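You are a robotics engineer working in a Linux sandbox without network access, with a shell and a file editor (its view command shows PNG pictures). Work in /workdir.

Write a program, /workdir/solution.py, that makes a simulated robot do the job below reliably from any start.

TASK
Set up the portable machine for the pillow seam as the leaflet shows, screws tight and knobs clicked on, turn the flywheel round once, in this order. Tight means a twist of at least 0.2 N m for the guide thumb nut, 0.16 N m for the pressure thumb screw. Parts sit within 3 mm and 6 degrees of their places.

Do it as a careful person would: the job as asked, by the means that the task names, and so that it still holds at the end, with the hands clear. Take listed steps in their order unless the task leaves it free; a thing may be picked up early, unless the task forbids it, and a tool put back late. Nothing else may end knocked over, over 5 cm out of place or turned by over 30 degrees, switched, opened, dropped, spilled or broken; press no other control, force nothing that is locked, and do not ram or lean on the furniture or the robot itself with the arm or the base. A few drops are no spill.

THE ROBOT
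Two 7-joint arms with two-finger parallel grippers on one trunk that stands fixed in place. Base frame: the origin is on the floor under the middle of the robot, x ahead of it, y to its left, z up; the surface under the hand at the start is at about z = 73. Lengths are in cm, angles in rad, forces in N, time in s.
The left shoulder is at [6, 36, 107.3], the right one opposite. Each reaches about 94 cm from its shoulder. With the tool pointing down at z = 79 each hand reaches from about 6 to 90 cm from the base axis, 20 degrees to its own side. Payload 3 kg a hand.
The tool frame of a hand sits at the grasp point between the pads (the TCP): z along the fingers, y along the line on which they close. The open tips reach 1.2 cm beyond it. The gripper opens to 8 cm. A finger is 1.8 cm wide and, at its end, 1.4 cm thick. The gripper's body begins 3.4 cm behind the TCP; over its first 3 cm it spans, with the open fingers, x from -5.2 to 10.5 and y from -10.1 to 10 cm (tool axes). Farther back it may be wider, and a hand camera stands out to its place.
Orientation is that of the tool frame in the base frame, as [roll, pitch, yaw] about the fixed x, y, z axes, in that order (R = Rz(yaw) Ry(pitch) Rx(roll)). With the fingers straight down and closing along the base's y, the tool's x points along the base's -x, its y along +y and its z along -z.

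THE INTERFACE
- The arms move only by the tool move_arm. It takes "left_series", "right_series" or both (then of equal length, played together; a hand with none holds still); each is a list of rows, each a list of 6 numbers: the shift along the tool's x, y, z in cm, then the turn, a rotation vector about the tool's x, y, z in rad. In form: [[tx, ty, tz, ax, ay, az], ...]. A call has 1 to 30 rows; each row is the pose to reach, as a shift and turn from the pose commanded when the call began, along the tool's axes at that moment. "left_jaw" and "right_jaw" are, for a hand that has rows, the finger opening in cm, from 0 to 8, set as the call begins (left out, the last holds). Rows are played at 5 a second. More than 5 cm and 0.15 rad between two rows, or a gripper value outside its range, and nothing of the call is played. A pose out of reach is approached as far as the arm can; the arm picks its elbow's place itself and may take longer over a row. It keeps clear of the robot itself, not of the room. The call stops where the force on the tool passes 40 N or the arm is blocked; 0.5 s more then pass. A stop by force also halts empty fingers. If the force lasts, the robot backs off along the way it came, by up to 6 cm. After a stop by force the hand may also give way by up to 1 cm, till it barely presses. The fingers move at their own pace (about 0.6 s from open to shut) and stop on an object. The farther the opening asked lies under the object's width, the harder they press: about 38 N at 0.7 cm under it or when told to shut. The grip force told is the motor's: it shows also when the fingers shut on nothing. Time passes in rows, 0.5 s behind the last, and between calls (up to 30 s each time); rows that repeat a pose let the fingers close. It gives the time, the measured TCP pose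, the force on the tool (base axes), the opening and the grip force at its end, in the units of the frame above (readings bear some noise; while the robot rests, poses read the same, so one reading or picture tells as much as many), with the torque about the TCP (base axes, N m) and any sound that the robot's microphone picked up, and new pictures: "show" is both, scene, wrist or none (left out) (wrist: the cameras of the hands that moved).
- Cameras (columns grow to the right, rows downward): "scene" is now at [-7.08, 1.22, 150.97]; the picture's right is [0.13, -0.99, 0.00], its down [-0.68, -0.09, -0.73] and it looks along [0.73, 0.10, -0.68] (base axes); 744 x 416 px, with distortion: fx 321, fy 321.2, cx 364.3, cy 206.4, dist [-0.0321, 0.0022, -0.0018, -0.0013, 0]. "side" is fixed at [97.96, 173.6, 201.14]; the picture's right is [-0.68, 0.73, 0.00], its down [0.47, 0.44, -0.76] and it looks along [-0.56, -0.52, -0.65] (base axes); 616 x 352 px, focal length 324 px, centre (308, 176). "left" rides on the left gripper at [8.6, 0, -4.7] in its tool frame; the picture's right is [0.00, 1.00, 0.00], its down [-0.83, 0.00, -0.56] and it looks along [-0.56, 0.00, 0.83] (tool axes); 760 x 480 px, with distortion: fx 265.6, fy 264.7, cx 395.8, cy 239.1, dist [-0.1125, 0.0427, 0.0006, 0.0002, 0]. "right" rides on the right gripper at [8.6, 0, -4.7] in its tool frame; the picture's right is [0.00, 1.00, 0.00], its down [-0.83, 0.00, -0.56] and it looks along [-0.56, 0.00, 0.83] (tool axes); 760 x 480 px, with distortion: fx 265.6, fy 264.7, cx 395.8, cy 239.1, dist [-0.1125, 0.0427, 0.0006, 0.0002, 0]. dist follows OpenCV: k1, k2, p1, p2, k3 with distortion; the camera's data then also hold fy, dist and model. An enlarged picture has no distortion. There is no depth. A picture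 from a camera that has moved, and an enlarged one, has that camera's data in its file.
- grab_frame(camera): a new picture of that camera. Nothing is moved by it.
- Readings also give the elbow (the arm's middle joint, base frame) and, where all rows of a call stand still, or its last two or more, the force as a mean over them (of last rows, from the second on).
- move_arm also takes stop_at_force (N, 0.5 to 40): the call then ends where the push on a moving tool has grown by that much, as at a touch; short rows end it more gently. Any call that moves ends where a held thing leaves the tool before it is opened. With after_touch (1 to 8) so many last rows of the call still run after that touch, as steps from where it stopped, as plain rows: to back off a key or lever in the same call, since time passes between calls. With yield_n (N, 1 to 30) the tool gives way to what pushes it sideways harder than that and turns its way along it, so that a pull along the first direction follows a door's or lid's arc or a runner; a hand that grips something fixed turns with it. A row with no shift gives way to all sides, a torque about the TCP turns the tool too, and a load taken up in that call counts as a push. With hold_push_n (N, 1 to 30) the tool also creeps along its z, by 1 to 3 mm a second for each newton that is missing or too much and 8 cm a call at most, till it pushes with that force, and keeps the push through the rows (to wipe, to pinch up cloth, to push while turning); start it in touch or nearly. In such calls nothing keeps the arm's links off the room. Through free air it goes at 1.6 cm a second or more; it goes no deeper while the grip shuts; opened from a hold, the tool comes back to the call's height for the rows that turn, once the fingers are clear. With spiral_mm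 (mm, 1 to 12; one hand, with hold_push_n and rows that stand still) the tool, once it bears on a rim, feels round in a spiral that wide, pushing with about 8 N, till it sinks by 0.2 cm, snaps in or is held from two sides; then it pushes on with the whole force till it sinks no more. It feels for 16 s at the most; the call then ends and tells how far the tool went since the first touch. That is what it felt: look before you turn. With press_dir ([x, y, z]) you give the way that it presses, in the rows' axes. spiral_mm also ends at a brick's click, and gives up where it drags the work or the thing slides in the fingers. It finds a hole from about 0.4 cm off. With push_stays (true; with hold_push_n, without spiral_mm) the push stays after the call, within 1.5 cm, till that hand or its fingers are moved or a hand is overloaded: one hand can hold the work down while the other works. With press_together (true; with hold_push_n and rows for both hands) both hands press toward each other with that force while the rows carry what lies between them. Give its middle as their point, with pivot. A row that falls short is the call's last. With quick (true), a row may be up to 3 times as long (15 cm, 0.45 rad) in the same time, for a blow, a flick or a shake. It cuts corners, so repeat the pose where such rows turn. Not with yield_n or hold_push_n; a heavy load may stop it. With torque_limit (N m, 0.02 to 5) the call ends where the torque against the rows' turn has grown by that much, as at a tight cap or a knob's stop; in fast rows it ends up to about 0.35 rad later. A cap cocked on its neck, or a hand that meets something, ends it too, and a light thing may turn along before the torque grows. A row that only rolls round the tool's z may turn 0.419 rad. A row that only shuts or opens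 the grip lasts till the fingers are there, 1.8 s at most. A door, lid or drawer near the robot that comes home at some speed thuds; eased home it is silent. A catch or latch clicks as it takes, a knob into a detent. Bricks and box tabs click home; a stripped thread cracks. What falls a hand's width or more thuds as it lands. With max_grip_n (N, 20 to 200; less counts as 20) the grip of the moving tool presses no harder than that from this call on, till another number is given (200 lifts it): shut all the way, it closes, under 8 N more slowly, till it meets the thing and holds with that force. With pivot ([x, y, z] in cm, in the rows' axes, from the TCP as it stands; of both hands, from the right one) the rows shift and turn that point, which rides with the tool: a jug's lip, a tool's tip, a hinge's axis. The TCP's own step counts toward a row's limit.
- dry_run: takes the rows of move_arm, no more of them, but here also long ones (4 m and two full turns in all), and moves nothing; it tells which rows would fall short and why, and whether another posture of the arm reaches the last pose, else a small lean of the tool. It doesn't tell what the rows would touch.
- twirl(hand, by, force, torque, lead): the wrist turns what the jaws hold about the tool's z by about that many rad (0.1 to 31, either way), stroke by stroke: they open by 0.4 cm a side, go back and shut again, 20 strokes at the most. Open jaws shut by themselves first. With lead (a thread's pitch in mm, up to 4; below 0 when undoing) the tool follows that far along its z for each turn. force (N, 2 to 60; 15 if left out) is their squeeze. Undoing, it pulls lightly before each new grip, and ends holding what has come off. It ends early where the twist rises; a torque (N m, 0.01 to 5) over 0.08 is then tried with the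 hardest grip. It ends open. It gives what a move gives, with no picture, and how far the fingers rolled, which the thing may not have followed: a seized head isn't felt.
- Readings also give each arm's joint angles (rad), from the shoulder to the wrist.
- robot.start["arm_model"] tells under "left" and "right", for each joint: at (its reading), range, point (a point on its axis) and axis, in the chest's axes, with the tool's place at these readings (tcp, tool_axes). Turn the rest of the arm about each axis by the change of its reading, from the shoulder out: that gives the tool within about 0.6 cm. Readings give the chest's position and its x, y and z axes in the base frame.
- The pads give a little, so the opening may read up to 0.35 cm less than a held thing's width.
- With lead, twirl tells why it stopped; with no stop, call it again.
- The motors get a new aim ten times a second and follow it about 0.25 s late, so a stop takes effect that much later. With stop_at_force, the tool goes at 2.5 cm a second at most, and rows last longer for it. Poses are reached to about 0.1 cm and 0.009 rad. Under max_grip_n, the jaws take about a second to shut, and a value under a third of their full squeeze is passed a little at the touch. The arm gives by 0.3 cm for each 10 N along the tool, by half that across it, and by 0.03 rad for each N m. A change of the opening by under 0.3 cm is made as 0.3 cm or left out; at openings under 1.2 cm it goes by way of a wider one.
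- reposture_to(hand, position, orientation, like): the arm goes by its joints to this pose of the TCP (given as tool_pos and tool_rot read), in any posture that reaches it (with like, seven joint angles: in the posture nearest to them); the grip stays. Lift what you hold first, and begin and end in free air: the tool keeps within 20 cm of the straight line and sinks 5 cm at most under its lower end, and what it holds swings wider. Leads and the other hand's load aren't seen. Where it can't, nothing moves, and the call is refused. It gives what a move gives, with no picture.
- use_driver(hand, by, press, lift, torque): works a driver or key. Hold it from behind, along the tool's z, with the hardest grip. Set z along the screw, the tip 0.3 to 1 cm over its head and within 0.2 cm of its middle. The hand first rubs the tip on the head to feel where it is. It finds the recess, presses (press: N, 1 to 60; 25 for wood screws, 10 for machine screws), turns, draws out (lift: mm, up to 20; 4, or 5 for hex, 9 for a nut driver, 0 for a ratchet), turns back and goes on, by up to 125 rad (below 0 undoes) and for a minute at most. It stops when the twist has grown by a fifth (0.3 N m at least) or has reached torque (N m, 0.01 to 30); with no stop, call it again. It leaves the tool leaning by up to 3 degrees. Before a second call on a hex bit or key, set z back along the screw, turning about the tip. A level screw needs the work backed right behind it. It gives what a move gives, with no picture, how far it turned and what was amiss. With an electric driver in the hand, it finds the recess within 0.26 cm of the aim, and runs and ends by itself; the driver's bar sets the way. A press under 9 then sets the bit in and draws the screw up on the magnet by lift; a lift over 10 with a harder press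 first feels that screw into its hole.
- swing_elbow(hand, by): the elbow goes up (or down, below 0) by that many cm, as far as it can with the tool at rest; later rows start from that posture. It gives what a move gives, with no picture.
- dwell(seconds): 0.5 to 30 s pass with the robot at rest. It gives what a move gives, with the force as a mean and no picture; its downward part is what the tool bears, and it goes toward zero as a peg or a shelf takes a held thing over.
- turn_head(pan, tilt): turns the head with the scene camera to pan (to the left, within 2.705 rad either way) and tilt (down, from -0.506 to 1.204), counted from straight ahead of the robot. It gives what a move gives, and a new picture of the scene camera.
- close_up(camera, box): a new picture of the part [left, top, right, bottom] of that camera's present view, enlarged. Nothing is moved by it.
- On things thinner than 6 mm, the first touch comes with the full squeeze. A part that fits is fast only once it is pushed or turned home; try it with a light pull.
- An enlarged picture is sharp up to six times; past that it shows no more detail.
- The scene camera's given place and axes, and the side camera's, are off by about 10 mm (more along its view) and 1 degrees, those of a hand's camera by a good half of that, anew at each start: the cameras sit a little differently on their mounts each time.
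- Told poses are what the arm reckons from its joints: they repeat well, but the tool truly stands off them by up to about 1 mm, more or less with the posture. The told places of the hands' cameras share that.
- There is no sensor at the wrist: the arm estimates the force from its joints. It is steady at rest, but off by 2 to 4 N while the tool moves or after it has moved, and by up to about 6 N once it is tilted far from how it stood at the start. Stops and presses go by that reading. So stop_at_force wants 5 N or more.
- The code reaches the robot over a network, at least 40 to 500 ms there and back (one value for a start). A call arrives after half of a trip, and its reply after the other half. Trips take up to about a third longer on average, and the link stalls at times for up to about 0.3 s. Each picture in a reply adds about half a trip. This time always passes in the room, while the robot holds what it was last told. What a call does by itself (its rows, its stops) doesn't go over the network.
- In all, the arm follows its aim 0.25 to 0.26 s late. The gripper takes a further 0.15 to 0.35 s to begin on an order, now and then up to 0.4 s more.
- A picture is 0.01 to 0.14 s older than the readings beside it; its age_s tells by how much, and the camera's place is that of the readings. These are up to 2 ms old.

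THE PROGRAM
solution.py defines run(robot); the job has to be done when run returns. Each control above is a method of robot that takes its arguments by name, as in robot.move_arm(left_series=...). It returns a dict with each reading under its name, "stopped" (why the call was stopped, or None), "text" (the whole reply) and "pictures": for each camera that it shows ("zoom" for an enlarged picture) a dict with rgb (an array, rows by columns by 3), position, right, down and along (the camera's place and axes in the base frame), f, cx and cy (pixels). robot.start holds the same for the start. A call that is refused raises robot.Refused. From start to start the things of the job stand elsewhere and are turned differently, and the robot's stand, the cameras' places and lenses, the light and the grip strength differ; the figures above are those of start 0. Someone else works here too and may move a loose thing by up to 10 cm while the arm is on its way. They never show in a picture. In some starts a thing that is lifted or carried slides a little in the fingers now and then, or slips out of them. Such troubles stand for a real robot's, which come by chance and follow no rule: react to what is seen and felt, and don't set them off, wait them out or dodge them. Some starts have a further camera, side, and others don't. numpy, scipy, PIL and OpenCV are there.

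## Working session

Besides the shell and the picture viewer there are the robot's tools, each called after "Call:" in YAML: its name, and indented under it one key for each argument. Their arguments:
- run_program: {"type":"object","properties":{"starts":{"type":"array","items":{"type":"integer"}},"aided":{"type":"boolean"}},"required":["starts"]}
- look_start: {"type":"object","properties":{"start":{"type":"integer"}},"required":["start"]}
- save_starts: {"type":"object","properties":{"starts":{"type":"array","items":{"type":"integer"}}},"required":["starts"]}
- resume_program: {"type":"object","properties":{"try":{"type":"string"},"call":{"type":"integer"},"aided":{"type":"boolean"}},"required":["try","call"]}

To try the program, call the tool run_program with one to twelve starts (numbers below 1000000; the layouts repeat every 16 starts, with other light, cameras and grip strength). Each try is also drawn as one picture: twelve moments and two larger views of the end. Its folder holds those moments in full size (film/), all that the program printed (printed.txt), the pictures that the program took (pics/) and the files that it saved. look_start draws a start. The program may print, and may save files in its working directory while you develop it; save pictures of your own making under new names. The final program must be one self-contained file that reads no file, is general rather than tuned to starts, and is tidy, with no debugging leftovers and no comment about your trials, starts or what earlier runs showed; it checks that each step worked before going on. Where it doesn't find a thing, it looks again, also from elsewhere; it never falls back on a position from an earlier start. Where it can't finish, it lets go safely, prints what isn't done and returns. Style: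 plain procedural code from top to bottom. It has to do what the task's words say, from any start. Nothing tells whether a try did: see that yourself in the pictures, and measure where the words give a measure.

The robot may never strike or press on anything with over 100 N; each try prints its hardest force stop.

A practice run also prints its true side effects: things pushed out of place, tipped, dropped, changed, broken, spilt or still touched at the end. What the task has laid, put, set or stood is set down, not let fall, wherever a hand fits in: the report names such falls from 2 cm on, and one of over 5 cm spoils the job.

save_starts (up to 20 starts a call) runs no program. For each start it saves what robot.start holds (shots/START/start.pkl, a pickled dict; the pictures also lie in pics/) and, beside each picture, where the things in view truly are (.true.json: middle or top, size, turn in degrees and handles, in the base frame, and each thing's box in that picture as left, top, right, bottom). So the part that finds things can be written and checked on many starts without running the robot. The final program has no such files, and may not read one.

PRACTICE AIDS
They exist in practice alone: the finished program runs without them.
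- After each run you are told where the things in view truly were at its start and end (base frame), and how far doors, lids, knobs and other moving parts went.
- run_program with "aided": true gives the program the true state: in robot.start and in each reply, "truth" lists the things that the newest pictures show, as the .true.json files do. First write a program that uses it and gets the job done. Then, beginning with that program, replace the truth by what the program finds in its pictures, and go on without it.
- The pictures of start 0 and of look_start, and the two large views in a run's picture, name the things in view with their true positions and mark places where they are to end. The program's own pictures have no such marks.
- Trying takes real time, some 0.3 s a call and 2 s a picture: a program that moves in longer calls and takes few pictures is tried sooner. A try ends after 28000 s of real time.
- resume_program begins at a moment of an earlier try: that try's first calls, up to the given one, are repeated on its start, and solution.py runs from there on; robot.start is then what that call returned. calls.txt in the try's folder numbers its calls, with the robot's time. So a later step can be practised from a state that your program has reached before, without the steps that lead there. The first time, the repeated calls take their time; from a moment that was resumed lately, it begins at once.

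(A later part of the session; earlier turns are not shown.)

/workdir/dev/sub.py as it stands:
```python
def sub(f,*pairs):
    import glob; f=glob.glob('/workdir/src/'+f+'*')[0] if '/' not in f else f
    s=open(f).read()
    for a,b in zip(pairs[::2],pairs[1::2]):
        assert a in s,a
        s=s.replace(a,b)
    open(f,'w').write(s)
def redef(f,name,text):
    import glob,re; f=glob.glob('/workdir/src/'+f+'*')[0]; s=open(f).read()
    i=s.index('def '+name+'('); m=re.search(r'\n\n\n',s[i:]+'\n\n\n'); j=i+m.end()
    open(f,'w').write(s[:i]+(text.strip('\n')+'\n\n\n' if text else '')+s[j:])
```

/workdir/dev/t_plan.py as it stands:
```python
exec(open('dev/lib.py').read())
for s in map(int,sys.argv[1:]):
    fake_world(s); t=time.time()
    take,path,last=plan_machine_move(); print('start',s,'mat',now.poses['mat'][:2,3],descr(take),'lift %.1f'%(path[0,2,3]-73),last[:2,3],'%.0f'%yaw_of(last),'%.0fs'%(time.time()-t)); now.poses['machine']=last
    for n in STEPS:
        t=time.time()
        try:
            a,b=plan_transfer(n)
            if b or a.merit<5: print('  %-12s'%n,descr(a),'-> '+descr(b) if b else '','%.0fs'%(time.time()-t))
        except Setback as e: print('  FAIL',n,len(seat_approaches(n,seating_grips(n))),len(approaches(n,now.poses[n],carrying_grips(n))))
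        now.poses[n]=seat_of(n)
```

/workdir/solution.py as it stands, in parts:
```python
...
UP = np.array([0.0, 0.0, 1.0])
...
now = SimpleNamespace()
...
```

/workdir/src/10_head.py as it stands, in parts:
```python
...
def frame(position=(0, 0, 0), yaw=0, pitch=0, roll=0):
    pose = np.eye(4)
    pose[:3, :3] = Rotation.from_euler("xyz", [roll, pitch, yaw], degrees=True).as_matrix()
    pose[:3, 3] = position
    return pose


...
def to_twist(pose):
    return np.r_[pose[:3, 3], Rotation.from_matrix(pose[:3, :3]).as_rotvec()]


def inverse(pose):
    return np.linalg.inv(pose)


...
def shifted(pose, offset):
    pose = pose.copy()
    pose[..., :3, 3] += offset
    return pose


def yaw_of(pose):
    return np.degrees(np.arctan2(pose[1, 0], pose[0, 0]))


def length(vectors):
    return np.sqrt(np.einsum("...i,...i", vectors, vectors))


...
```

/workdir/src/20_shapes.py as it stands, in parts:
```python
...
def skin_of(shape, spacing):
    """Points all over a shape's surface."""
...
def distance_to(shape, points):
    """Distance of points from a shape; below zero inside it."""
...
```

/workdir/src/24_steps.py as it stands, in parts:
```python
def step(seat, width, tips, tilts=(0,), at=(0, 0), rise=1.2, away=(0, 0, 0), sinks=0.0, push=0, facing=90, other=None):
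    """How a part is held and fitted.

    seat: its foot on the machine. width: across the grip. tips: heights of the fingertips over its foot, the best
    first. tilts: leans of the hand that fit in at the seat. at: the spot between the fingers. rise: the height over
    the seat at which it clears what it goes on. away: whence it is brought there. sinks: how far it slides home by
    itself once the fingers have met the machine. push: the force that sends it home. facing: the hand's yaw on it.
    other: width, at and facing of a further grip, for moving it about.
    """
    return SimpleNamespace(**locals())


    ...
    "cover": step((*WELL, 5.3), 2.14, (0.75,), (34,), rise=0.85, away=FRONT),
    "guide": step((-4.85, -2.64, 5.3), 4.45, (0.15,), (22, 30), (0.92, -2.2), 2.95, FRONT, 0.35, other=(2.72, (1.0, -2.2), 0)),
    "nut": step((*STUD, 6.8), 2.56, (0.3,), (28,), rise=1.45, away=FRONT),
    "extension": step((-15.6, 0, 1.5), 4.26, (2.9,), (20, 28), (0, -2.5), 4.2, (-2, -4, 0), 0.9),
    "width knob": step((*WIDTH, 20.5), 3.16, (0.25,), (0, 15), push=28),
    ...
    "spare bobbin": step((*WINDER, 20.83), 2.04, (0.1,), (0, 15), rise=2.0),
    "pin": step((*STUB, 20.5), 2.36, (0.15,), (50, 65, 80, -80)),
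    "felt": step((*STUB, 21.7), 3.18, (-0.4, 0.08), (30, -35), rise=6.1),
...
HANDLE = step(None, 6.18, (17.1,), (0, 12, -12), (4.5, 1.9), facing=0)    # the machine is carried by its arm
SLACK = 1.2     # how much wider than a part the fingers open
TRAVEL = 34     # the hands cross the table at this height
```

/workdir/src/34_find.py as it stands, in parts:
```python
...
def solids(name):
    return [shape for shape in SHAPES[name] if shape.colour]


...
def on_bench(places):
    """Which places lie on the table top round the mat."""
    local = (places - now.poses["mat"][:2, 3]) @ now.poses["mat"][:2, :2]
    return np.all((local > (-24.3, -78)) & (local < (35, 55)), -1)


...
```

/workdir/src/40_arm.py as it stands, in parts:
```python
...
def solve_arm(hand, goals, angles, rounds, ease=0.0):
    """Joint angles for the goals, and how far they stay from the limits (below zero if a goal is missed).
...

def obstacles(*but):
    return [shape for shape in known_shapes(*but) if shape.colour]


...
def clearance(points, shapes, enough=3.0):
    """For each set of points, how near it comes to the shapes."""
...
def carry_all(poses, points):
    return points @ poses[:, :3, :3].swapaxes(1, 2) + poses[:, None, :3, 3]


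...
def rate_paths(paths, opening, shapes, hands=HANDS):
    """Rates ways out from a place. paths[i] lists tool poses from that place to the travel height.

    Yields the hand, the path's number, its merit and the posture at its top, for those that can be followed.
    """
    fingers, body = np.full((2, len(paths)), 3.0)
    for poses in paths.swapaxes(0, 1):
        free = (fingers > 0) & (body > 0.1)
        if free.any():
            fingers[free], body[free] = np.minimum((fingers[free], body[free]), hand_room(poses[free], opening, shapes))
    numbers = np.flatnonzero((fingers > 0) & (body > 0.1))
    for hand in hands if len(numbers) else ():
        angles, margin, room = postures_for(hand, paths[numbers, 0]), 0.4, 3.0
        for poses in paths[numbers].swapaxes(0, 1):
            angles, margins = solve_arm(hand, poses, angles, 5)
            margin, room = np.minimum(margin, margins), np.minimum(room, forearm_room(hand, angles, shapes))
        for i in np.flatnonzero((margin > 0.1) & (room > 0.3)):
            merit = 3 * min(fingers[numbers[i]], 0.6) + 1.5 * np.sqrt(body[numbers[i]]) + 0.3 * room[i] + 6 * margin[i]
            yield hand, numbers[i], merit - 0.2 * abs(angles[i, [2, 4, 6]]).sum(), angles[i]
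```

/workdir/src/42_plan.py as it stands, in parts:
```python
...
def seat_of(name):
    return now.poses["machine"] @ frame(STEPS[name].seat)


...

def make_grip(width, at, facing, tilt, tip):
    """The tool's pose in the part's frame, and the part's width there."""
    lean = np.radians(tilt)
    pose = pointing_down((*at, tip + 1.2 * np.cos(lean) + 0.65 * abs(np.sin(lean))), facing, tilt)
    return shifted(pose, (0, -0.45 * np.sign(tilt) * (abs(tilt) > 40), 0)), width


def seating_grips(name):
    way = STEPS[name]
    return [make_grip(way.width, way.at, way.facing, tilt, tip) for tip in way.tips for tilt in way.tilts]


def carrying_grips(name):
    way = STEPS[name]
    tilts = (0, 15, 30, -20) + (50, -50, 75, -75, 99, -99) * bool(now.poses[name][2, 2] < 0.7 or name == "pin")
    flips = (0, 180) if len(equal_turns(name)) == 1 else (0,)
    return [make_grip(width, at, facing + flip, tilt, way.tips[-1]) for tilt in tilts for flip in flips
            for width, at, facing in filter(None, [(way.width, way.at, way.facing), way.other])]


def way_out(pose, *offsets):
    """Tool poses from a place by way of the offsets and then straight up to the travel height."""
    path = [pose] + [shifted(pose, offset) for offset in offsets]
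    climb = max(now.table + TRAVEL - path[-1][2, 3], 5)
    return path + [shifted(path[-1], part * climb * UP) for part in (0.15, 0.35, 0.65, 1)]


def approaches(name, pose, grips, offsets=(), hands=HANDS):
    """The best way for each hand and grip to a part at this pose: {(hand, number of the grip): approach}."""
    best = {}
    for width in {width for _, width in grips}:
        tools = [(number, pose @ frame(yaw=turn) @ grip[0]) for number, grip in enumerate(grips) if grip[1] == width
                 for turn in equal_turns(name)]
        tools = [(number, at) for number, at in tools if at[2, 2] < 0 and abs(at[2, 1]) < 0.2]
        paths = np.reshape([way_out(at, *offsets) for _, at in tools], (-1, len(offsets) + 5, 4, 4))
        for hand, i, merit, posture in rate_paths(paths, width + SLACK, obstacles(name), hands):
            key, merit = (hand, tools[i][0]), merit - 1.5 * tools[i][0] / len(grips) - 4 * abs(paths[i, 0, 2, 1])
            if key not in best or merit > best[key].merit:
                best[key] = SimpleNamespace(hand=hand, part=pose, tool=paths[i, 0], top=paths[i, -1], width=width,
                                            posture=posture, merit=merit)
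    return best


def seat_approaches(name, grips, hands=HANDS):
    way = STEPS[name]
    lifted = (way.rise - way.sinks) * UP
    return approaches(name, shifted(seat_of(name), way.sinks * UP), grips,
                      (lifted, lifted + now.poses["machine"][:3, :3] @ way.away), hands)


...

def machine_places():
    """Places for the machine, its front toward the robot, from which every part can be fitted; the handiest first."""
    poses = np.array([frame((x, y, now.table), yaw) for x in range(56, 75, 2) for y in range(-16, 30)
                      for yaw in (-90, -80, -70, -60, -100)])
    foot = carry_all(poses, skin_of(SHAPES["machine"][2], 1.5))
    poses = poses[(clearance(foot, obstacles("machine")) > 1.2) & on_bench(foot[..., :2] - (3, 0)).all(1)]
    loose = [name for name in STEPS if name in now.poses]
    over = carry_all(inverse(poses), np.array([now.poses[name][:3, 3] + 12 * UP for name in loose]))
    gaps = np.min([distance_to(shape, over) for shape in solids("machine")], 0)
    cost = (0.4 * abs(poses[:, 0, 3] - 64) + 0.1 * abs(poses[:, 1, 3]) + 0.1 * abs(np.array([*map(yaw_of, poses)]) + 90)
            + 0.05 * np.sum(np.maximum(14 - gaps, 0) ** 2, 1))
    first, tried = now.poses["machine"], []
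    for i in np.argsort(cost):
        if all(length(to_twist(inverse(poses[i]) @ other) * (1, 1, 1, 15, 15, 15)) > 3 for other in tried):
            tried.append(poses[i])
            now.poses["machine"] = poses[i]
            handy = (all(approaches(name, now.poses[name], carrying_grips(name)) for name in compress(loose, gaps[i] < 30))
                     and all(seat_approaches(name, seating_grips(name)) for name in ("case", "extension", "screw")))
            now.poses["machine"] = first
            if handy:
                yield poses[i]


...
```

```bash
cd /workdir; python3 - <<'E'
exec(open('dev/sub.py').read())
sub('24','other=(2.72, (1.0, -2.2), 0)','other=(2.72, (1.0, -2.2), 0, 0.15)','(50, 65, 80, -80))','(50, 65, 80, -80), other=(0.6, (0, 0), 90, 1.9))','width, at and facing of','width, at, facing and tip of')
sub('42','''tilt, way.tips[-1]) for tilt in tilts for flip in flips
            for width, at, facing in filter(None, [(way.width, way.at, way.facing), way.other])]''','''tilt, tip)
            for width, at, facing, tip in filter(None, [(way.width, way.at, way.facing, way.tips[-1]), way.other])
            for tilt in tilts for flip in flips]''',
'''    climb = max(now.table + TRAVEL - path[-1][2, 3], 5)
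    return path + [shifted(path[-1], part * climb * UP) for''','''    x, _, z = path[-1][:3, 3]
    climb = np.array([min(0.4 * (76 - x), 0), 0, max(now.table + TRAVEL - z, 3)])
    return path + [shifted(path[-1], climb * (part ** 2, 0, part)) for''','and then straight up to the travel height."""','and then up to the travel height; from far out, also inward."""',
'''    first, tried = now.poses["machine"], []
''','''    tried, hopeless = [], out_of_reach(None)
''','''            now.poses["machine"] = poses[i]
            handy = (all(approaches(name, now.poses[name], carrying_grips(name)) for name in compress(loose, gaps[i] < 30))
                     and all(seat_approaches(name, seating_grips(name)) for name in ("case", "extension", "screw")))
            now.poses["machine"] = first
            if handy:
''','''            if out_of_reach(poses[i]) <= hopeless:
''','''def machine_places''','''def out_of_reach(machine):
    """The parts that could not be taken up or not be seated with the machine at this pose (None: without it)."""
    real, names = now.poses, set()
    now.poses = {name: pose for name, pose in {**real, "machine": machine}.items() if pose is not None}
    for name in filter(real.__contains__, STEPS):
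        if not (approaches(name, real[name], carrying_grips(name))
                and (machine is None or seat_approaches(name, seating_grips(name)))):
            names.add(name)
        del now.poses[name]
    now.poses = real
    return names


def machine_places''')
E
python3 dev/t_plan.py 0 1 2 3 4 5 6 7 >/tmp/o1 & python3 dev/t_plan.py 8 9 10 11 12 13 14 15 > /tmp/o2; wait; cat /tmp/o1 /tmp/o2
```

```text
start 0 mat [67.5 27.5] l(67,30) y1 t0 m7.7 lift 3.2 [66. 17.] -60 8s
  plate        l(59,44) y-0 t0 m6.7 -> l(53,3) y-15 t0 m7.2 2s
  guide        l(70,43) y90 t-20 m5.6 -> l(50,6) y75 t-20 m5.7 3s
  FAIL extension 0 4
  screw        r(83,-22) y8 t0 m7.1 -> r(49,-3) y30 t0 m7.7 1s
  pin          r(61,-22) y-0 t-0 m5.3 -> r(53,-1) y30 t-0 m7.1 2s
start 1 mat [72.5  7.5] r(66,-5) y-1 t0 m7.3 lift 3.2 [60. -1.] -90 12s
  bobbin       l(75,28) y80 t0 m6.7 -> l(58,24) y-30 t0 m7.0 2s
  plate        r(64,24) y0 t31 m3.9  0s
  cover        l(57,35) y0 t34 m4.8  0s
  guide        l(86,22) y18 t15 m4.7 -> l(63,53) y-0 t15 m6.5 3s
  FAIL extension 0 4
  tension knob r(69,-24) y164 t30 m4.8 -> r(64,-36) y-60 t30 m5.4 4s
  screw        r(88,-36) y-18 t15 m7.0 -> r(64,-36) y0 t15 m7.3 3s
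  pin          r(68,-46) y67 t-34 m3.5  0s
start 2 mat [62.5 12.5] r(65,3) y96 t-12 m6.4 lift 2.0 [64.  3.] -90 7s
  plate        r(54,28) y0 t31 m3.8  0s
  cover        l(47,40) y-0 t0 m6.7 -> l(49,15) y-0 t0 m7.6 1s
  guide        l(65,28) y-90 t0 m6.5 -> l(47,-5) y-135 t0 m5.9 3s
  nut          l(60,34) y97 t28 m4.9  0s
  FAIL extension 0 4
  pin          r(58,-40) y-46 t0 m5.2 -> r(49,-6) y0 t0 m6.9 2s
start 3 mat [62.5 27.5] l(60,20) y-64 t-12 m6.2 lift 9.5 [64. 18.] -90 10s
  bobbin       l(44,50) y20 t0 m6.3 -> l(49,24) y-0 t0 m7.6 1s
  plate        l(54,44) y-0 t0 m6.6 -> l(47,21) y-0 t0 m7.6 1s
  cover        l(47,55) y-0 t0 m7.0 -> l(49,24) y-0 t0 m7.6 1s
  guide        l(65,43) y-90 t0 m6.1 -> l(48,28) y-45 t0 m6.2 3s
  FAIL extension 0 4
  screw        r(77,-15) y15 t0 m7.7 -> r(49,0) y45 t0 m7.6 1s
  spare bobbin l(62,-18) y-106 t15 m4.7  0s
  FAIL pin 6 15
start 4 mat [67.5 22.5] l(67,18) y44 t0 m7.5 lift 3.2 [60. 14.] -90 13s
  bobbin       l(53,43) y13 t0 m7.7 -> l(49,27) y-0 t0 m6.1 2s
  FAIL plate 3 7
  FAIL cover 1 4
  FAIL guide 1 1
  FAIL extension 0 4
  screw        r(81,-9) y-102 t-20 m2.0 -> r(55,-21) y120 t-20 m6.0 2s
  pin          r(67,-20) y88 t0 m4.9 -> r(56,-40) y135 t0 m6.5 6s
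start 5 mat [72.5 17.5] l(75,4) y-88 t0 m7.2 lift 2.0 [68.  8.] -60 8s
  plate        l(64,34) y0 t31 m2.7  0s
  cover        l(55,45) y-83 t34 m4.8  0s
  guide        l(76,36) y-60 t0 m6.4 -> l(57,-5) y30 t0 m7.5 2s
  FAIL extension 0 4
  screw        r(85,-20) y21 t15 m6.6 -> r(58,-3) y30 t15 m7.3 3s
  pin          r(74,-29) y-25 t-24 m6.9 -> r(60,-2) y-150 t-24 m6.6 2s
start 6 mat [72.5 12.5] l(70,5) y53 t0 m7.4 lift 3.2 [64.  4.] -90 8s
  plate        l(64,28) y0 t31 m2.7  0s
  cover        l(57,40) y-0 t0 m7.1 -> l(61,30) y45 t0 m7.5 2s
  guide        l(79,30) y-138 t0 m4.9 -> l(62,53) y-0 t0 m7.6 3s
  FAIL extension 0 4
  screw        r(77,-34) y-18 t0 m7.6 -> r(55,-18) y15 t0 m6.4 2s
  pin          r(56,-41) y42 t-34 m4.4  0s
start 7 mat [62.5 22.5] r(56,6) y13 t0 m7.4 lift 3.2 [66. 14.] -90 7s
  plate        l(54,38) y-0 t0 m6.7 -> l(47,18) y-0 t0 m7.6 1s
  cover        l(47,50) y0 t34 m4.3  0s
  guide        l(65,38) y-90 t0 m6.4 -> l(48,16) y-45 t0 m6.4 1s
  FAIL extension 0 4
  screw        r(76,-27) y10 t0 m7.7 -> r(43,-3) y45 t0 m7.7 1s
  pin          r(65,-29) y109 t-0 m4.2 -> r(47,-5) y45 t-0 m7.1 2s
start 8 mat [72.5 12.5] l(69,-5) y-126 t0 m7.4 lift 2.0 [64.  4.] -90 8s
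  plate        l(64,28) y0 t31 m2.7  0s
  cover        l(57,40) y-0 t0 m7.1 -> l(61,30) y45 t0 m7.5 2s
  guide        l(75,28) y90 t0 m5.8 -> l(62,53) y90 t0 m6.6 3s
  FAIL extension 0 4
  screw        r(79,-36) y135 t15 m6.6 -> r(55,-18) y30 t15 m6.8 2s
start 9 mat [77.5 17.5] l(72,10) y171 t0 m7.1 lift 3.2 [64.  9.] -90 8s
  plate        l(69,34) y1 t31 m3.9  0s
  cover        l(61,44) y1 t0 m7.2 -> l(64,36) y-0 t0 m7.7 3s
  guide        l(80,33) y91 t0 m5.8 -> l(62,59) y90 t0 m6.6 3s
  FAIL extension 0 4
  FAIL width knob 4 0
  tension knob r(59,-13) y85 t15 m5.0  0s
  screw        r(84,-26) y-30 t15 m7.0 -> r(58,-15) y45 t15 m6.9 2s
  pin          r(76,-27) y-117 t-34 m3.6  0s
  cap          r(76,-15) y-77 t-20 m5.3 -> r(67,-27) y15 t-20 m6.5 3s
start 10 mat [62.5 12.5] l(64,3) y-8 t0 m7.6 lift 2.0 [64.  2.] -100 13s
  plate        r(54,28) y0 t31 m3.8  0s
  cover        l(47,40) y-0 t0 m6.7 -> l(49,12) y-10 t0 m7.6 1s
  guide        l(80,18) y-67 t30 m3.7 -> l(80,26) y-100 t30 m4.6 5s
  FAIL extension 0 4
  width knob   r(74,-20) y-28 t-20 m4.3 -> r(43,-6) y20 t-20 m6.4 2s
  screw        r(77,-38) y-2 t0 m7.5 -> r(49,12) y5 t0 m7.5 2s
start 11 mat [67.5 17.5] l(70,3) y-86 t0 m7.5 lift 2.0 [64.  9.] -90 8s
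  plate        l(59,34) y-0 t0 m6.3 -> l(57,61) y-45 t0 m7.4 2s
  cover        l(52,45) y-0 t0 m7.1 -> l(49,18) y-0 t0 m7.6 1s
  guide        l(70,33) y-90 t0 m5.6 -> l(56,59) y-90 t0 m6.5 2s
  FAIL extension 0 4
  screw        r(71,-30) y40 t0 m7.6 -> r(52,-15) y15 t0 m7.6 2s
start 12 mat [67.5 27.5] l(60,19) y-33 t0 m7.4 lift 3.2 [64. 19.] -90 8s
  case         l(51,43) y1 t0 m7.3 -> l(49,30) y-0 t0 m7.7 1s
  bobbin       l(62,49) y77 t0 m6.7 -> l(49,24) y-0 t0 m7.6 1s
  FAIL plate 3 8
  cover        l(51,55) y1 t0 m7.0 -> l(49,24) y-0 t0 m7.6 1s
  guide        l(70,43) y91 t-20 m5.7 -> l(56,70) y45 t-20 m6.2 3s
  FAIL extension 0 4
  width knob   r(80,-6) y82 t15 m4.2  0s
  screw        r(74,-22) y45 t0 m7.3 -> r(49,15) y-0 t0 m7.5 2s
  pin          r(63,-22) y84 t-0 m4.0 -> r(55,-36) y0 t-0 m7.1 4s
start 13 mat [57.5  7.5] r(49,-3) y-52 t0 m7.1 lift 3.2 [64. -1.] -90 7s
  plate        r(49,24) y0 t31 m3.5  0s
  guide        l(64,23) y-46 t0 m5.0 -> l(45,4) y-45 t0 m6.9 2s
  FAIL extension 0 4
  FAIL width knob 4 0
  screw        r(72,-31) y-26 t15 m5.2 -> r(49,-12) y30 t15 m7.1 2s
  spare bobbin r(36,-40) y178 t15 m4.1  0s
  pin          r(44,-43) y151 t0 m4.0 -> r(43,-15) y0 t-0 m7.0 3s
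start 14 mat [62.5 27.5] l(64,17) y-7 t0 m7.7 lift 2.0 [64. 18.] -70 13s
  plate        l(54,43) y7 t0 m6.8 -> l(47,10) y-25 t0 m7.6 2s
  cover        l(45,46) y-5 t34 m4.7  0s
  guide        l(76,38) y-149 t15 m4.2 -> l(49,7) y-25 t15 m6.6 6s
  FAIL extension 0 4
  width knob   r(75,-10) y41 t15 m4.8  0s
  screw        r(69,-22) y-45 t0 m7.2 -> r(43,9) y50 t0 m7.7 2s
  pin          r(66,-17) y-142 t-49 m4.5  0s
start 15 mat [67.5 22.5] l(68,9) y-0 t0 m7.6 lift 3.2 [74. 14.] -90 8s
  bobbin       l(60,31) y108 t34 m3.2  0s
  plate        l(59,38) y-0 t0 m6.7 -> l(54,17) y45 t0 m7.5 1s
  guide        l(70,38) y-90 t0 m6.4 -> l(54,16) y-45 t0 m6.9 2s
  FAIL extension 0 4
  width knob   r(80,-16) y-11 t0 m6.2 -> r(49,0) y45 t0 m7.7 1s
  screw        r(72,-23) y-18 t0 m7.3 -> r(49,-3) y30 t0 m7.7 1s
```

```bash
cd /workdir; python3 - <<'E'
exec(open('dev/sub.py').read())
sub('24','(2.9,), (20, 28), (0, -2.5), 4.2, (-2, -4, 0), 0.9','(3.1,), (20, 28), (0, -2.0), 4.2, (-2, -4, 0), 1.2','SLACK = 1.2     # how much wider than a part the fingers open','SLACK = 0.7     # the fingers open at least this much wider than a part')
sub('40','Yields the hand, the path\'s number, its merit and the posture at its top, for those that can be followed.','For those that can be followed, yields the hand, the number, the merit, the last posture and the fingers\' room.',
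'3 * min(fingers[numbers[i]], 0.6)','3 * min(fingers[numbers[i]], 0.8)','.sum(), angles[i]','.sum(), angles[i], fingers[numbers[i]]')
sub('42','merit, posture in','merit, posture, room in','posture=posture, merit=merit','opening=round(width + SLACK + min(room, 1.0), 1), posture=posture, merit=merit')
redef('42','machine_places','''
def machine_places():
    """Places for the machine, its front toward the robot, at which the parts can be fitted; the handiest first."""
    poses = np.array([frame((x, y, now.table), yaw) for x in range(56, 77, 2) for y in range(-16, 30)
                      for yaw in (-90, -80, -70, -60, -100)])
    foot = carry_all(poses, skin_of(SHAPES["machine"][2], 1.5))
    free = (clearance(foot, obstacles("machine")) > 1.2) & on_bench(foot[..., :2] - (3, 0)).all(1)
    poses = np.array([now.poses["machine"], *poses[free]])
    over = carry_all(inverse(poses), np.array([pose[:3, 3] + 12 * UP for name, pose in now.poses.items() if name in STEPS]))
    gaps = np.min([distance_to(shape, over) for shape in solids("machine")], 0)
    stretch = length(carry_all(poses, np.array([(*WELL, 0)]))[:, 0, :2] - now.arms["left"].points[0, :2])
    cost = (0.4 * abs(stretch - 62) + 0.1 * abs(poses[:, 1, 3]) + 0.1 * abs(np.array([*map(yaw_of, poses)]) + 90)
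            + 0.05 * np.sum(np.maximum(14 - gaps, 0) ** 2, 1))
    cost[0] -= 3
    tried, hopeless = [], out_of_reach(None)
    for pose in poses[np.argsort(cost)]:
        if all(length(to_twist(inverse(pose) @ other) * (1, 1, 1, 15, 15, 15)) > 3 for other in tried):
            tried.append(pose)
            if out_of_reach(pose) <= hopeless:
                yield pose
''')
redef('42','plan_machine_move','''
def plan_machine_move(last, highest):
    """How to take the machine by its arm, and its poses on the way to last, lifted as little as may be."""
    first, shapes = now.poses["machine"], obstacles("machine")
    hull = np.vstack([skin_of(shape, 1.2) for shape in solids("machine")[:6]])
    grips = [make_grip(HANDLE.width, HANDLE.at, flip, tilt, HANDLE.tips[0]) for tilt in HANDLE.tilts for flip in (0, 180)]
    takes = sorted(approaches("machine", first, grips).values(), key=lambda take: -take.merit)
    least, shift = yaw_of(inverse(first) @ last), last[:3, 3] - first[:3, 3]
    turns = (least, least - np.copysign(360, least))[:1 + int(abs(least) > 120)]
    for lift, turn, bend in product(np.arange(2, highest, 1.2), turns, [(0, 0, 0), (-4, 0, 0), (0, -4, 0), (0, 4, 0)]):
        path = np.array([frame(first[:3, 3] + part * shift + np.sin(np.pi * part) * np.array(bend) + lift * UP,
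                               yaw_of(first) + part * turn) for part in np.linspace(0, 1, 25)])
        for take in takes if clearance(carry_all(path, hull), shapes).min() > 1.5 else ():
            tools = np.array([first, *path, last, shifted(last, 12 * UP)]) @ inverse(first) @ take.tool
            if follow(take.hand, tools, take.posture)[1] > 0.2:
                return take, path
    return None
''')
sub('40','def obstacles','''def follow(hand, path, posture):
    """The postures along a path, and how far they stay from the limits."""
    postures, margin = [posture], 1.0
    for pose in path:
        angles, margins = solve_arm(hand, pose[None], postures[-1][None], 5)
        postures.append(angles[0])
        margin = min(margin, margins[0])
    return np.array(postures[1:]), margin


def obstacles''')
sub('dev/t_plan.py',"take,path,last=plan_machine_move();","""for k,last in enumerate(machine_places()):
        r=plan_machine_move(last,4.5+k)
        if r: break
    take,path=r;""","if b or a.merit<5:","if a.merit<4.5 or b and b.merit<5:","now.poses[n]=seat_of(n)","now.poses[n]=seat_of(n); print('+' if b else '',end='')")
E
python3 dev/t_plan.py 0 1 2 3 4 5 6 7 >/tmp/o1 & python3 dev/t_plan.py 8 9 10 11 12 13 14 15 > /tmp/o2; wait; cat /tmp/o1 /tmp/o2
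```

```text
start 0 mat [67.5 27.5] l(67,30) y1 t0 m8.3 lift 2.0 [74. 18.] -70 8s
+++++start 1 mat [72.5  7.5] l(67,30) y1 t0 m8.3 lift 2.0 [74. 18.] -70 111s
  FAIL bobbin 2 0
  FAIL plate 6 0
  FAIL guide 2 0
  FAIL nut 2 0
  FAIL extension 1 0
++++  pin          r(68,-46) y67 t-34 m3.5  0s
++start 2 mat [62.5 12.5] r(65,3) y96 t-12 m7.0 lift 2.0 [66.  3.] -90 8s
  plate        r(54,28) y0 t31 m3.8  0s
++++start 3 mat [62.5 27.5] l(60,20) y-64 t0 m7.9 lift 4.4 [70. 15.] -90 15s
  bobbin       l(44,50) y-100 t34 m4.4  0s
  plate        l(54,44) y0 t31 m3.7  0s
+++  FAIL pin 6 16
start 4 mat [67.5 22.5] l(67,18) y44 t0 m8.1 lift 2.0 [64. 12.] -100 37s
+++  screw        r(81,-9) y-102 t-20 m2.1 -> r(49,18) y140 t-20 m6.8 2s
++start 5 mat [72.5 17.5] l(75,4) y-88 t0 m7.8 lift 2.0 [73.2  8.2] -88 7s
+++  screw        r(85,-20) y51 t15 m3.6 -> r(58,-3) y32 t15 m7.8 1s
+  FAIL spare bobbin 3 0
+start 6 mat [72.5 12.5] l(70,5) y53 t0 m8.0 lift 2.0 [66.  3.] -90 8s
  plate        l(64,28) y0 t31 m2.7  0s
+++  pin          r(56,-41) y42 t-34 m4.2  0s
start 7 mat [62.5 22.5] l(56,6) y13 t0 m7.9 lift 3.2 [70. 14.] -90 7s
+++  pin          r(65,-29) y109 t-0 m4.2 -> r(50,-5) y45 t-0 m7.7 2s
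+start 8 mat [72.5 12.5] l(69,-5) y-126 t0 m8.0 lift 2.0 [66.  4.] -90 8s
  plate        l(64,28) y0 t31 m2.7  0s
+++start 9 mat [77.5 17.5] l(72,10) y171 t0 m7.7 lift 3.2 [72.  8.] -60 8s
  plate        l(69,34) y1 t31 m3.9  0s
+  guide        l(80,33) y1 t0 m4.5 -> l(63,-8) y30 t0 m8.1 1s
+  FAIL width knob 3 0
+  pin          r(76,-27) y-117 t-34 m3.9  0s
start 10 mat [62.5 12.5] l(64,3) y-8 t0 m8.2 lift 2.0 [64.  2.] -100 13s
  plate        r(54,28) y0 t31 m3.8  0s
+  guide        l(80,18) y-67 t30 m4.3 -> l(80,26) y-100 t30 m5.2 6s
+++start 11 mat [67.5 17.5] l(70,3) y-86 t0 m8.1 lift 2.0 [67.6  7. ] -86 8s
++++start 12 mat [67.5 27.5] l(60,19) y-33 t0 m8.0 lift 2.0 [66. 19.] -90 19s
++  FAIL plate 3 8
++++  pin          r(63,-20) y84 t-24 m4.1 -> r(56,-3) y-180 t-24 m5.9 2s
+start 13 mat [57.5  7.5] r(49,-3) y-52 t0 m7.7 lift 2.0 [64. -1.] -90 8s
  plate        r(49,24) y0 t31 m3.7  0s
+  FAIL width knob 4 0
+  spare bobbin r(36,-40) y178 t15 m4.1  0s
  pin          r(44,-43) y151 t0 m4.0 -> r(43,-15) y0 t-0 m7.6 3s
+start 14 mat [62.5 27.5] l(64,17) y-7 t0 m8.3 lift 2.0 [66. 18.] -90 8s
++  guide        l(76,38) y31 t-20 m2.5 -> l(47,17) y90 t-20 m5.7 2s
+  width knob   r(75,-10) y-19 t15 m4.3  0s
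+start 15 mat [67.5 22.5] l(68,9) y-0 t0 m8.2 lift 3.2 [72. 13.] -80 8s
+++  width knob   r(80,-16) y34 t15 m3.3  0s
+
```

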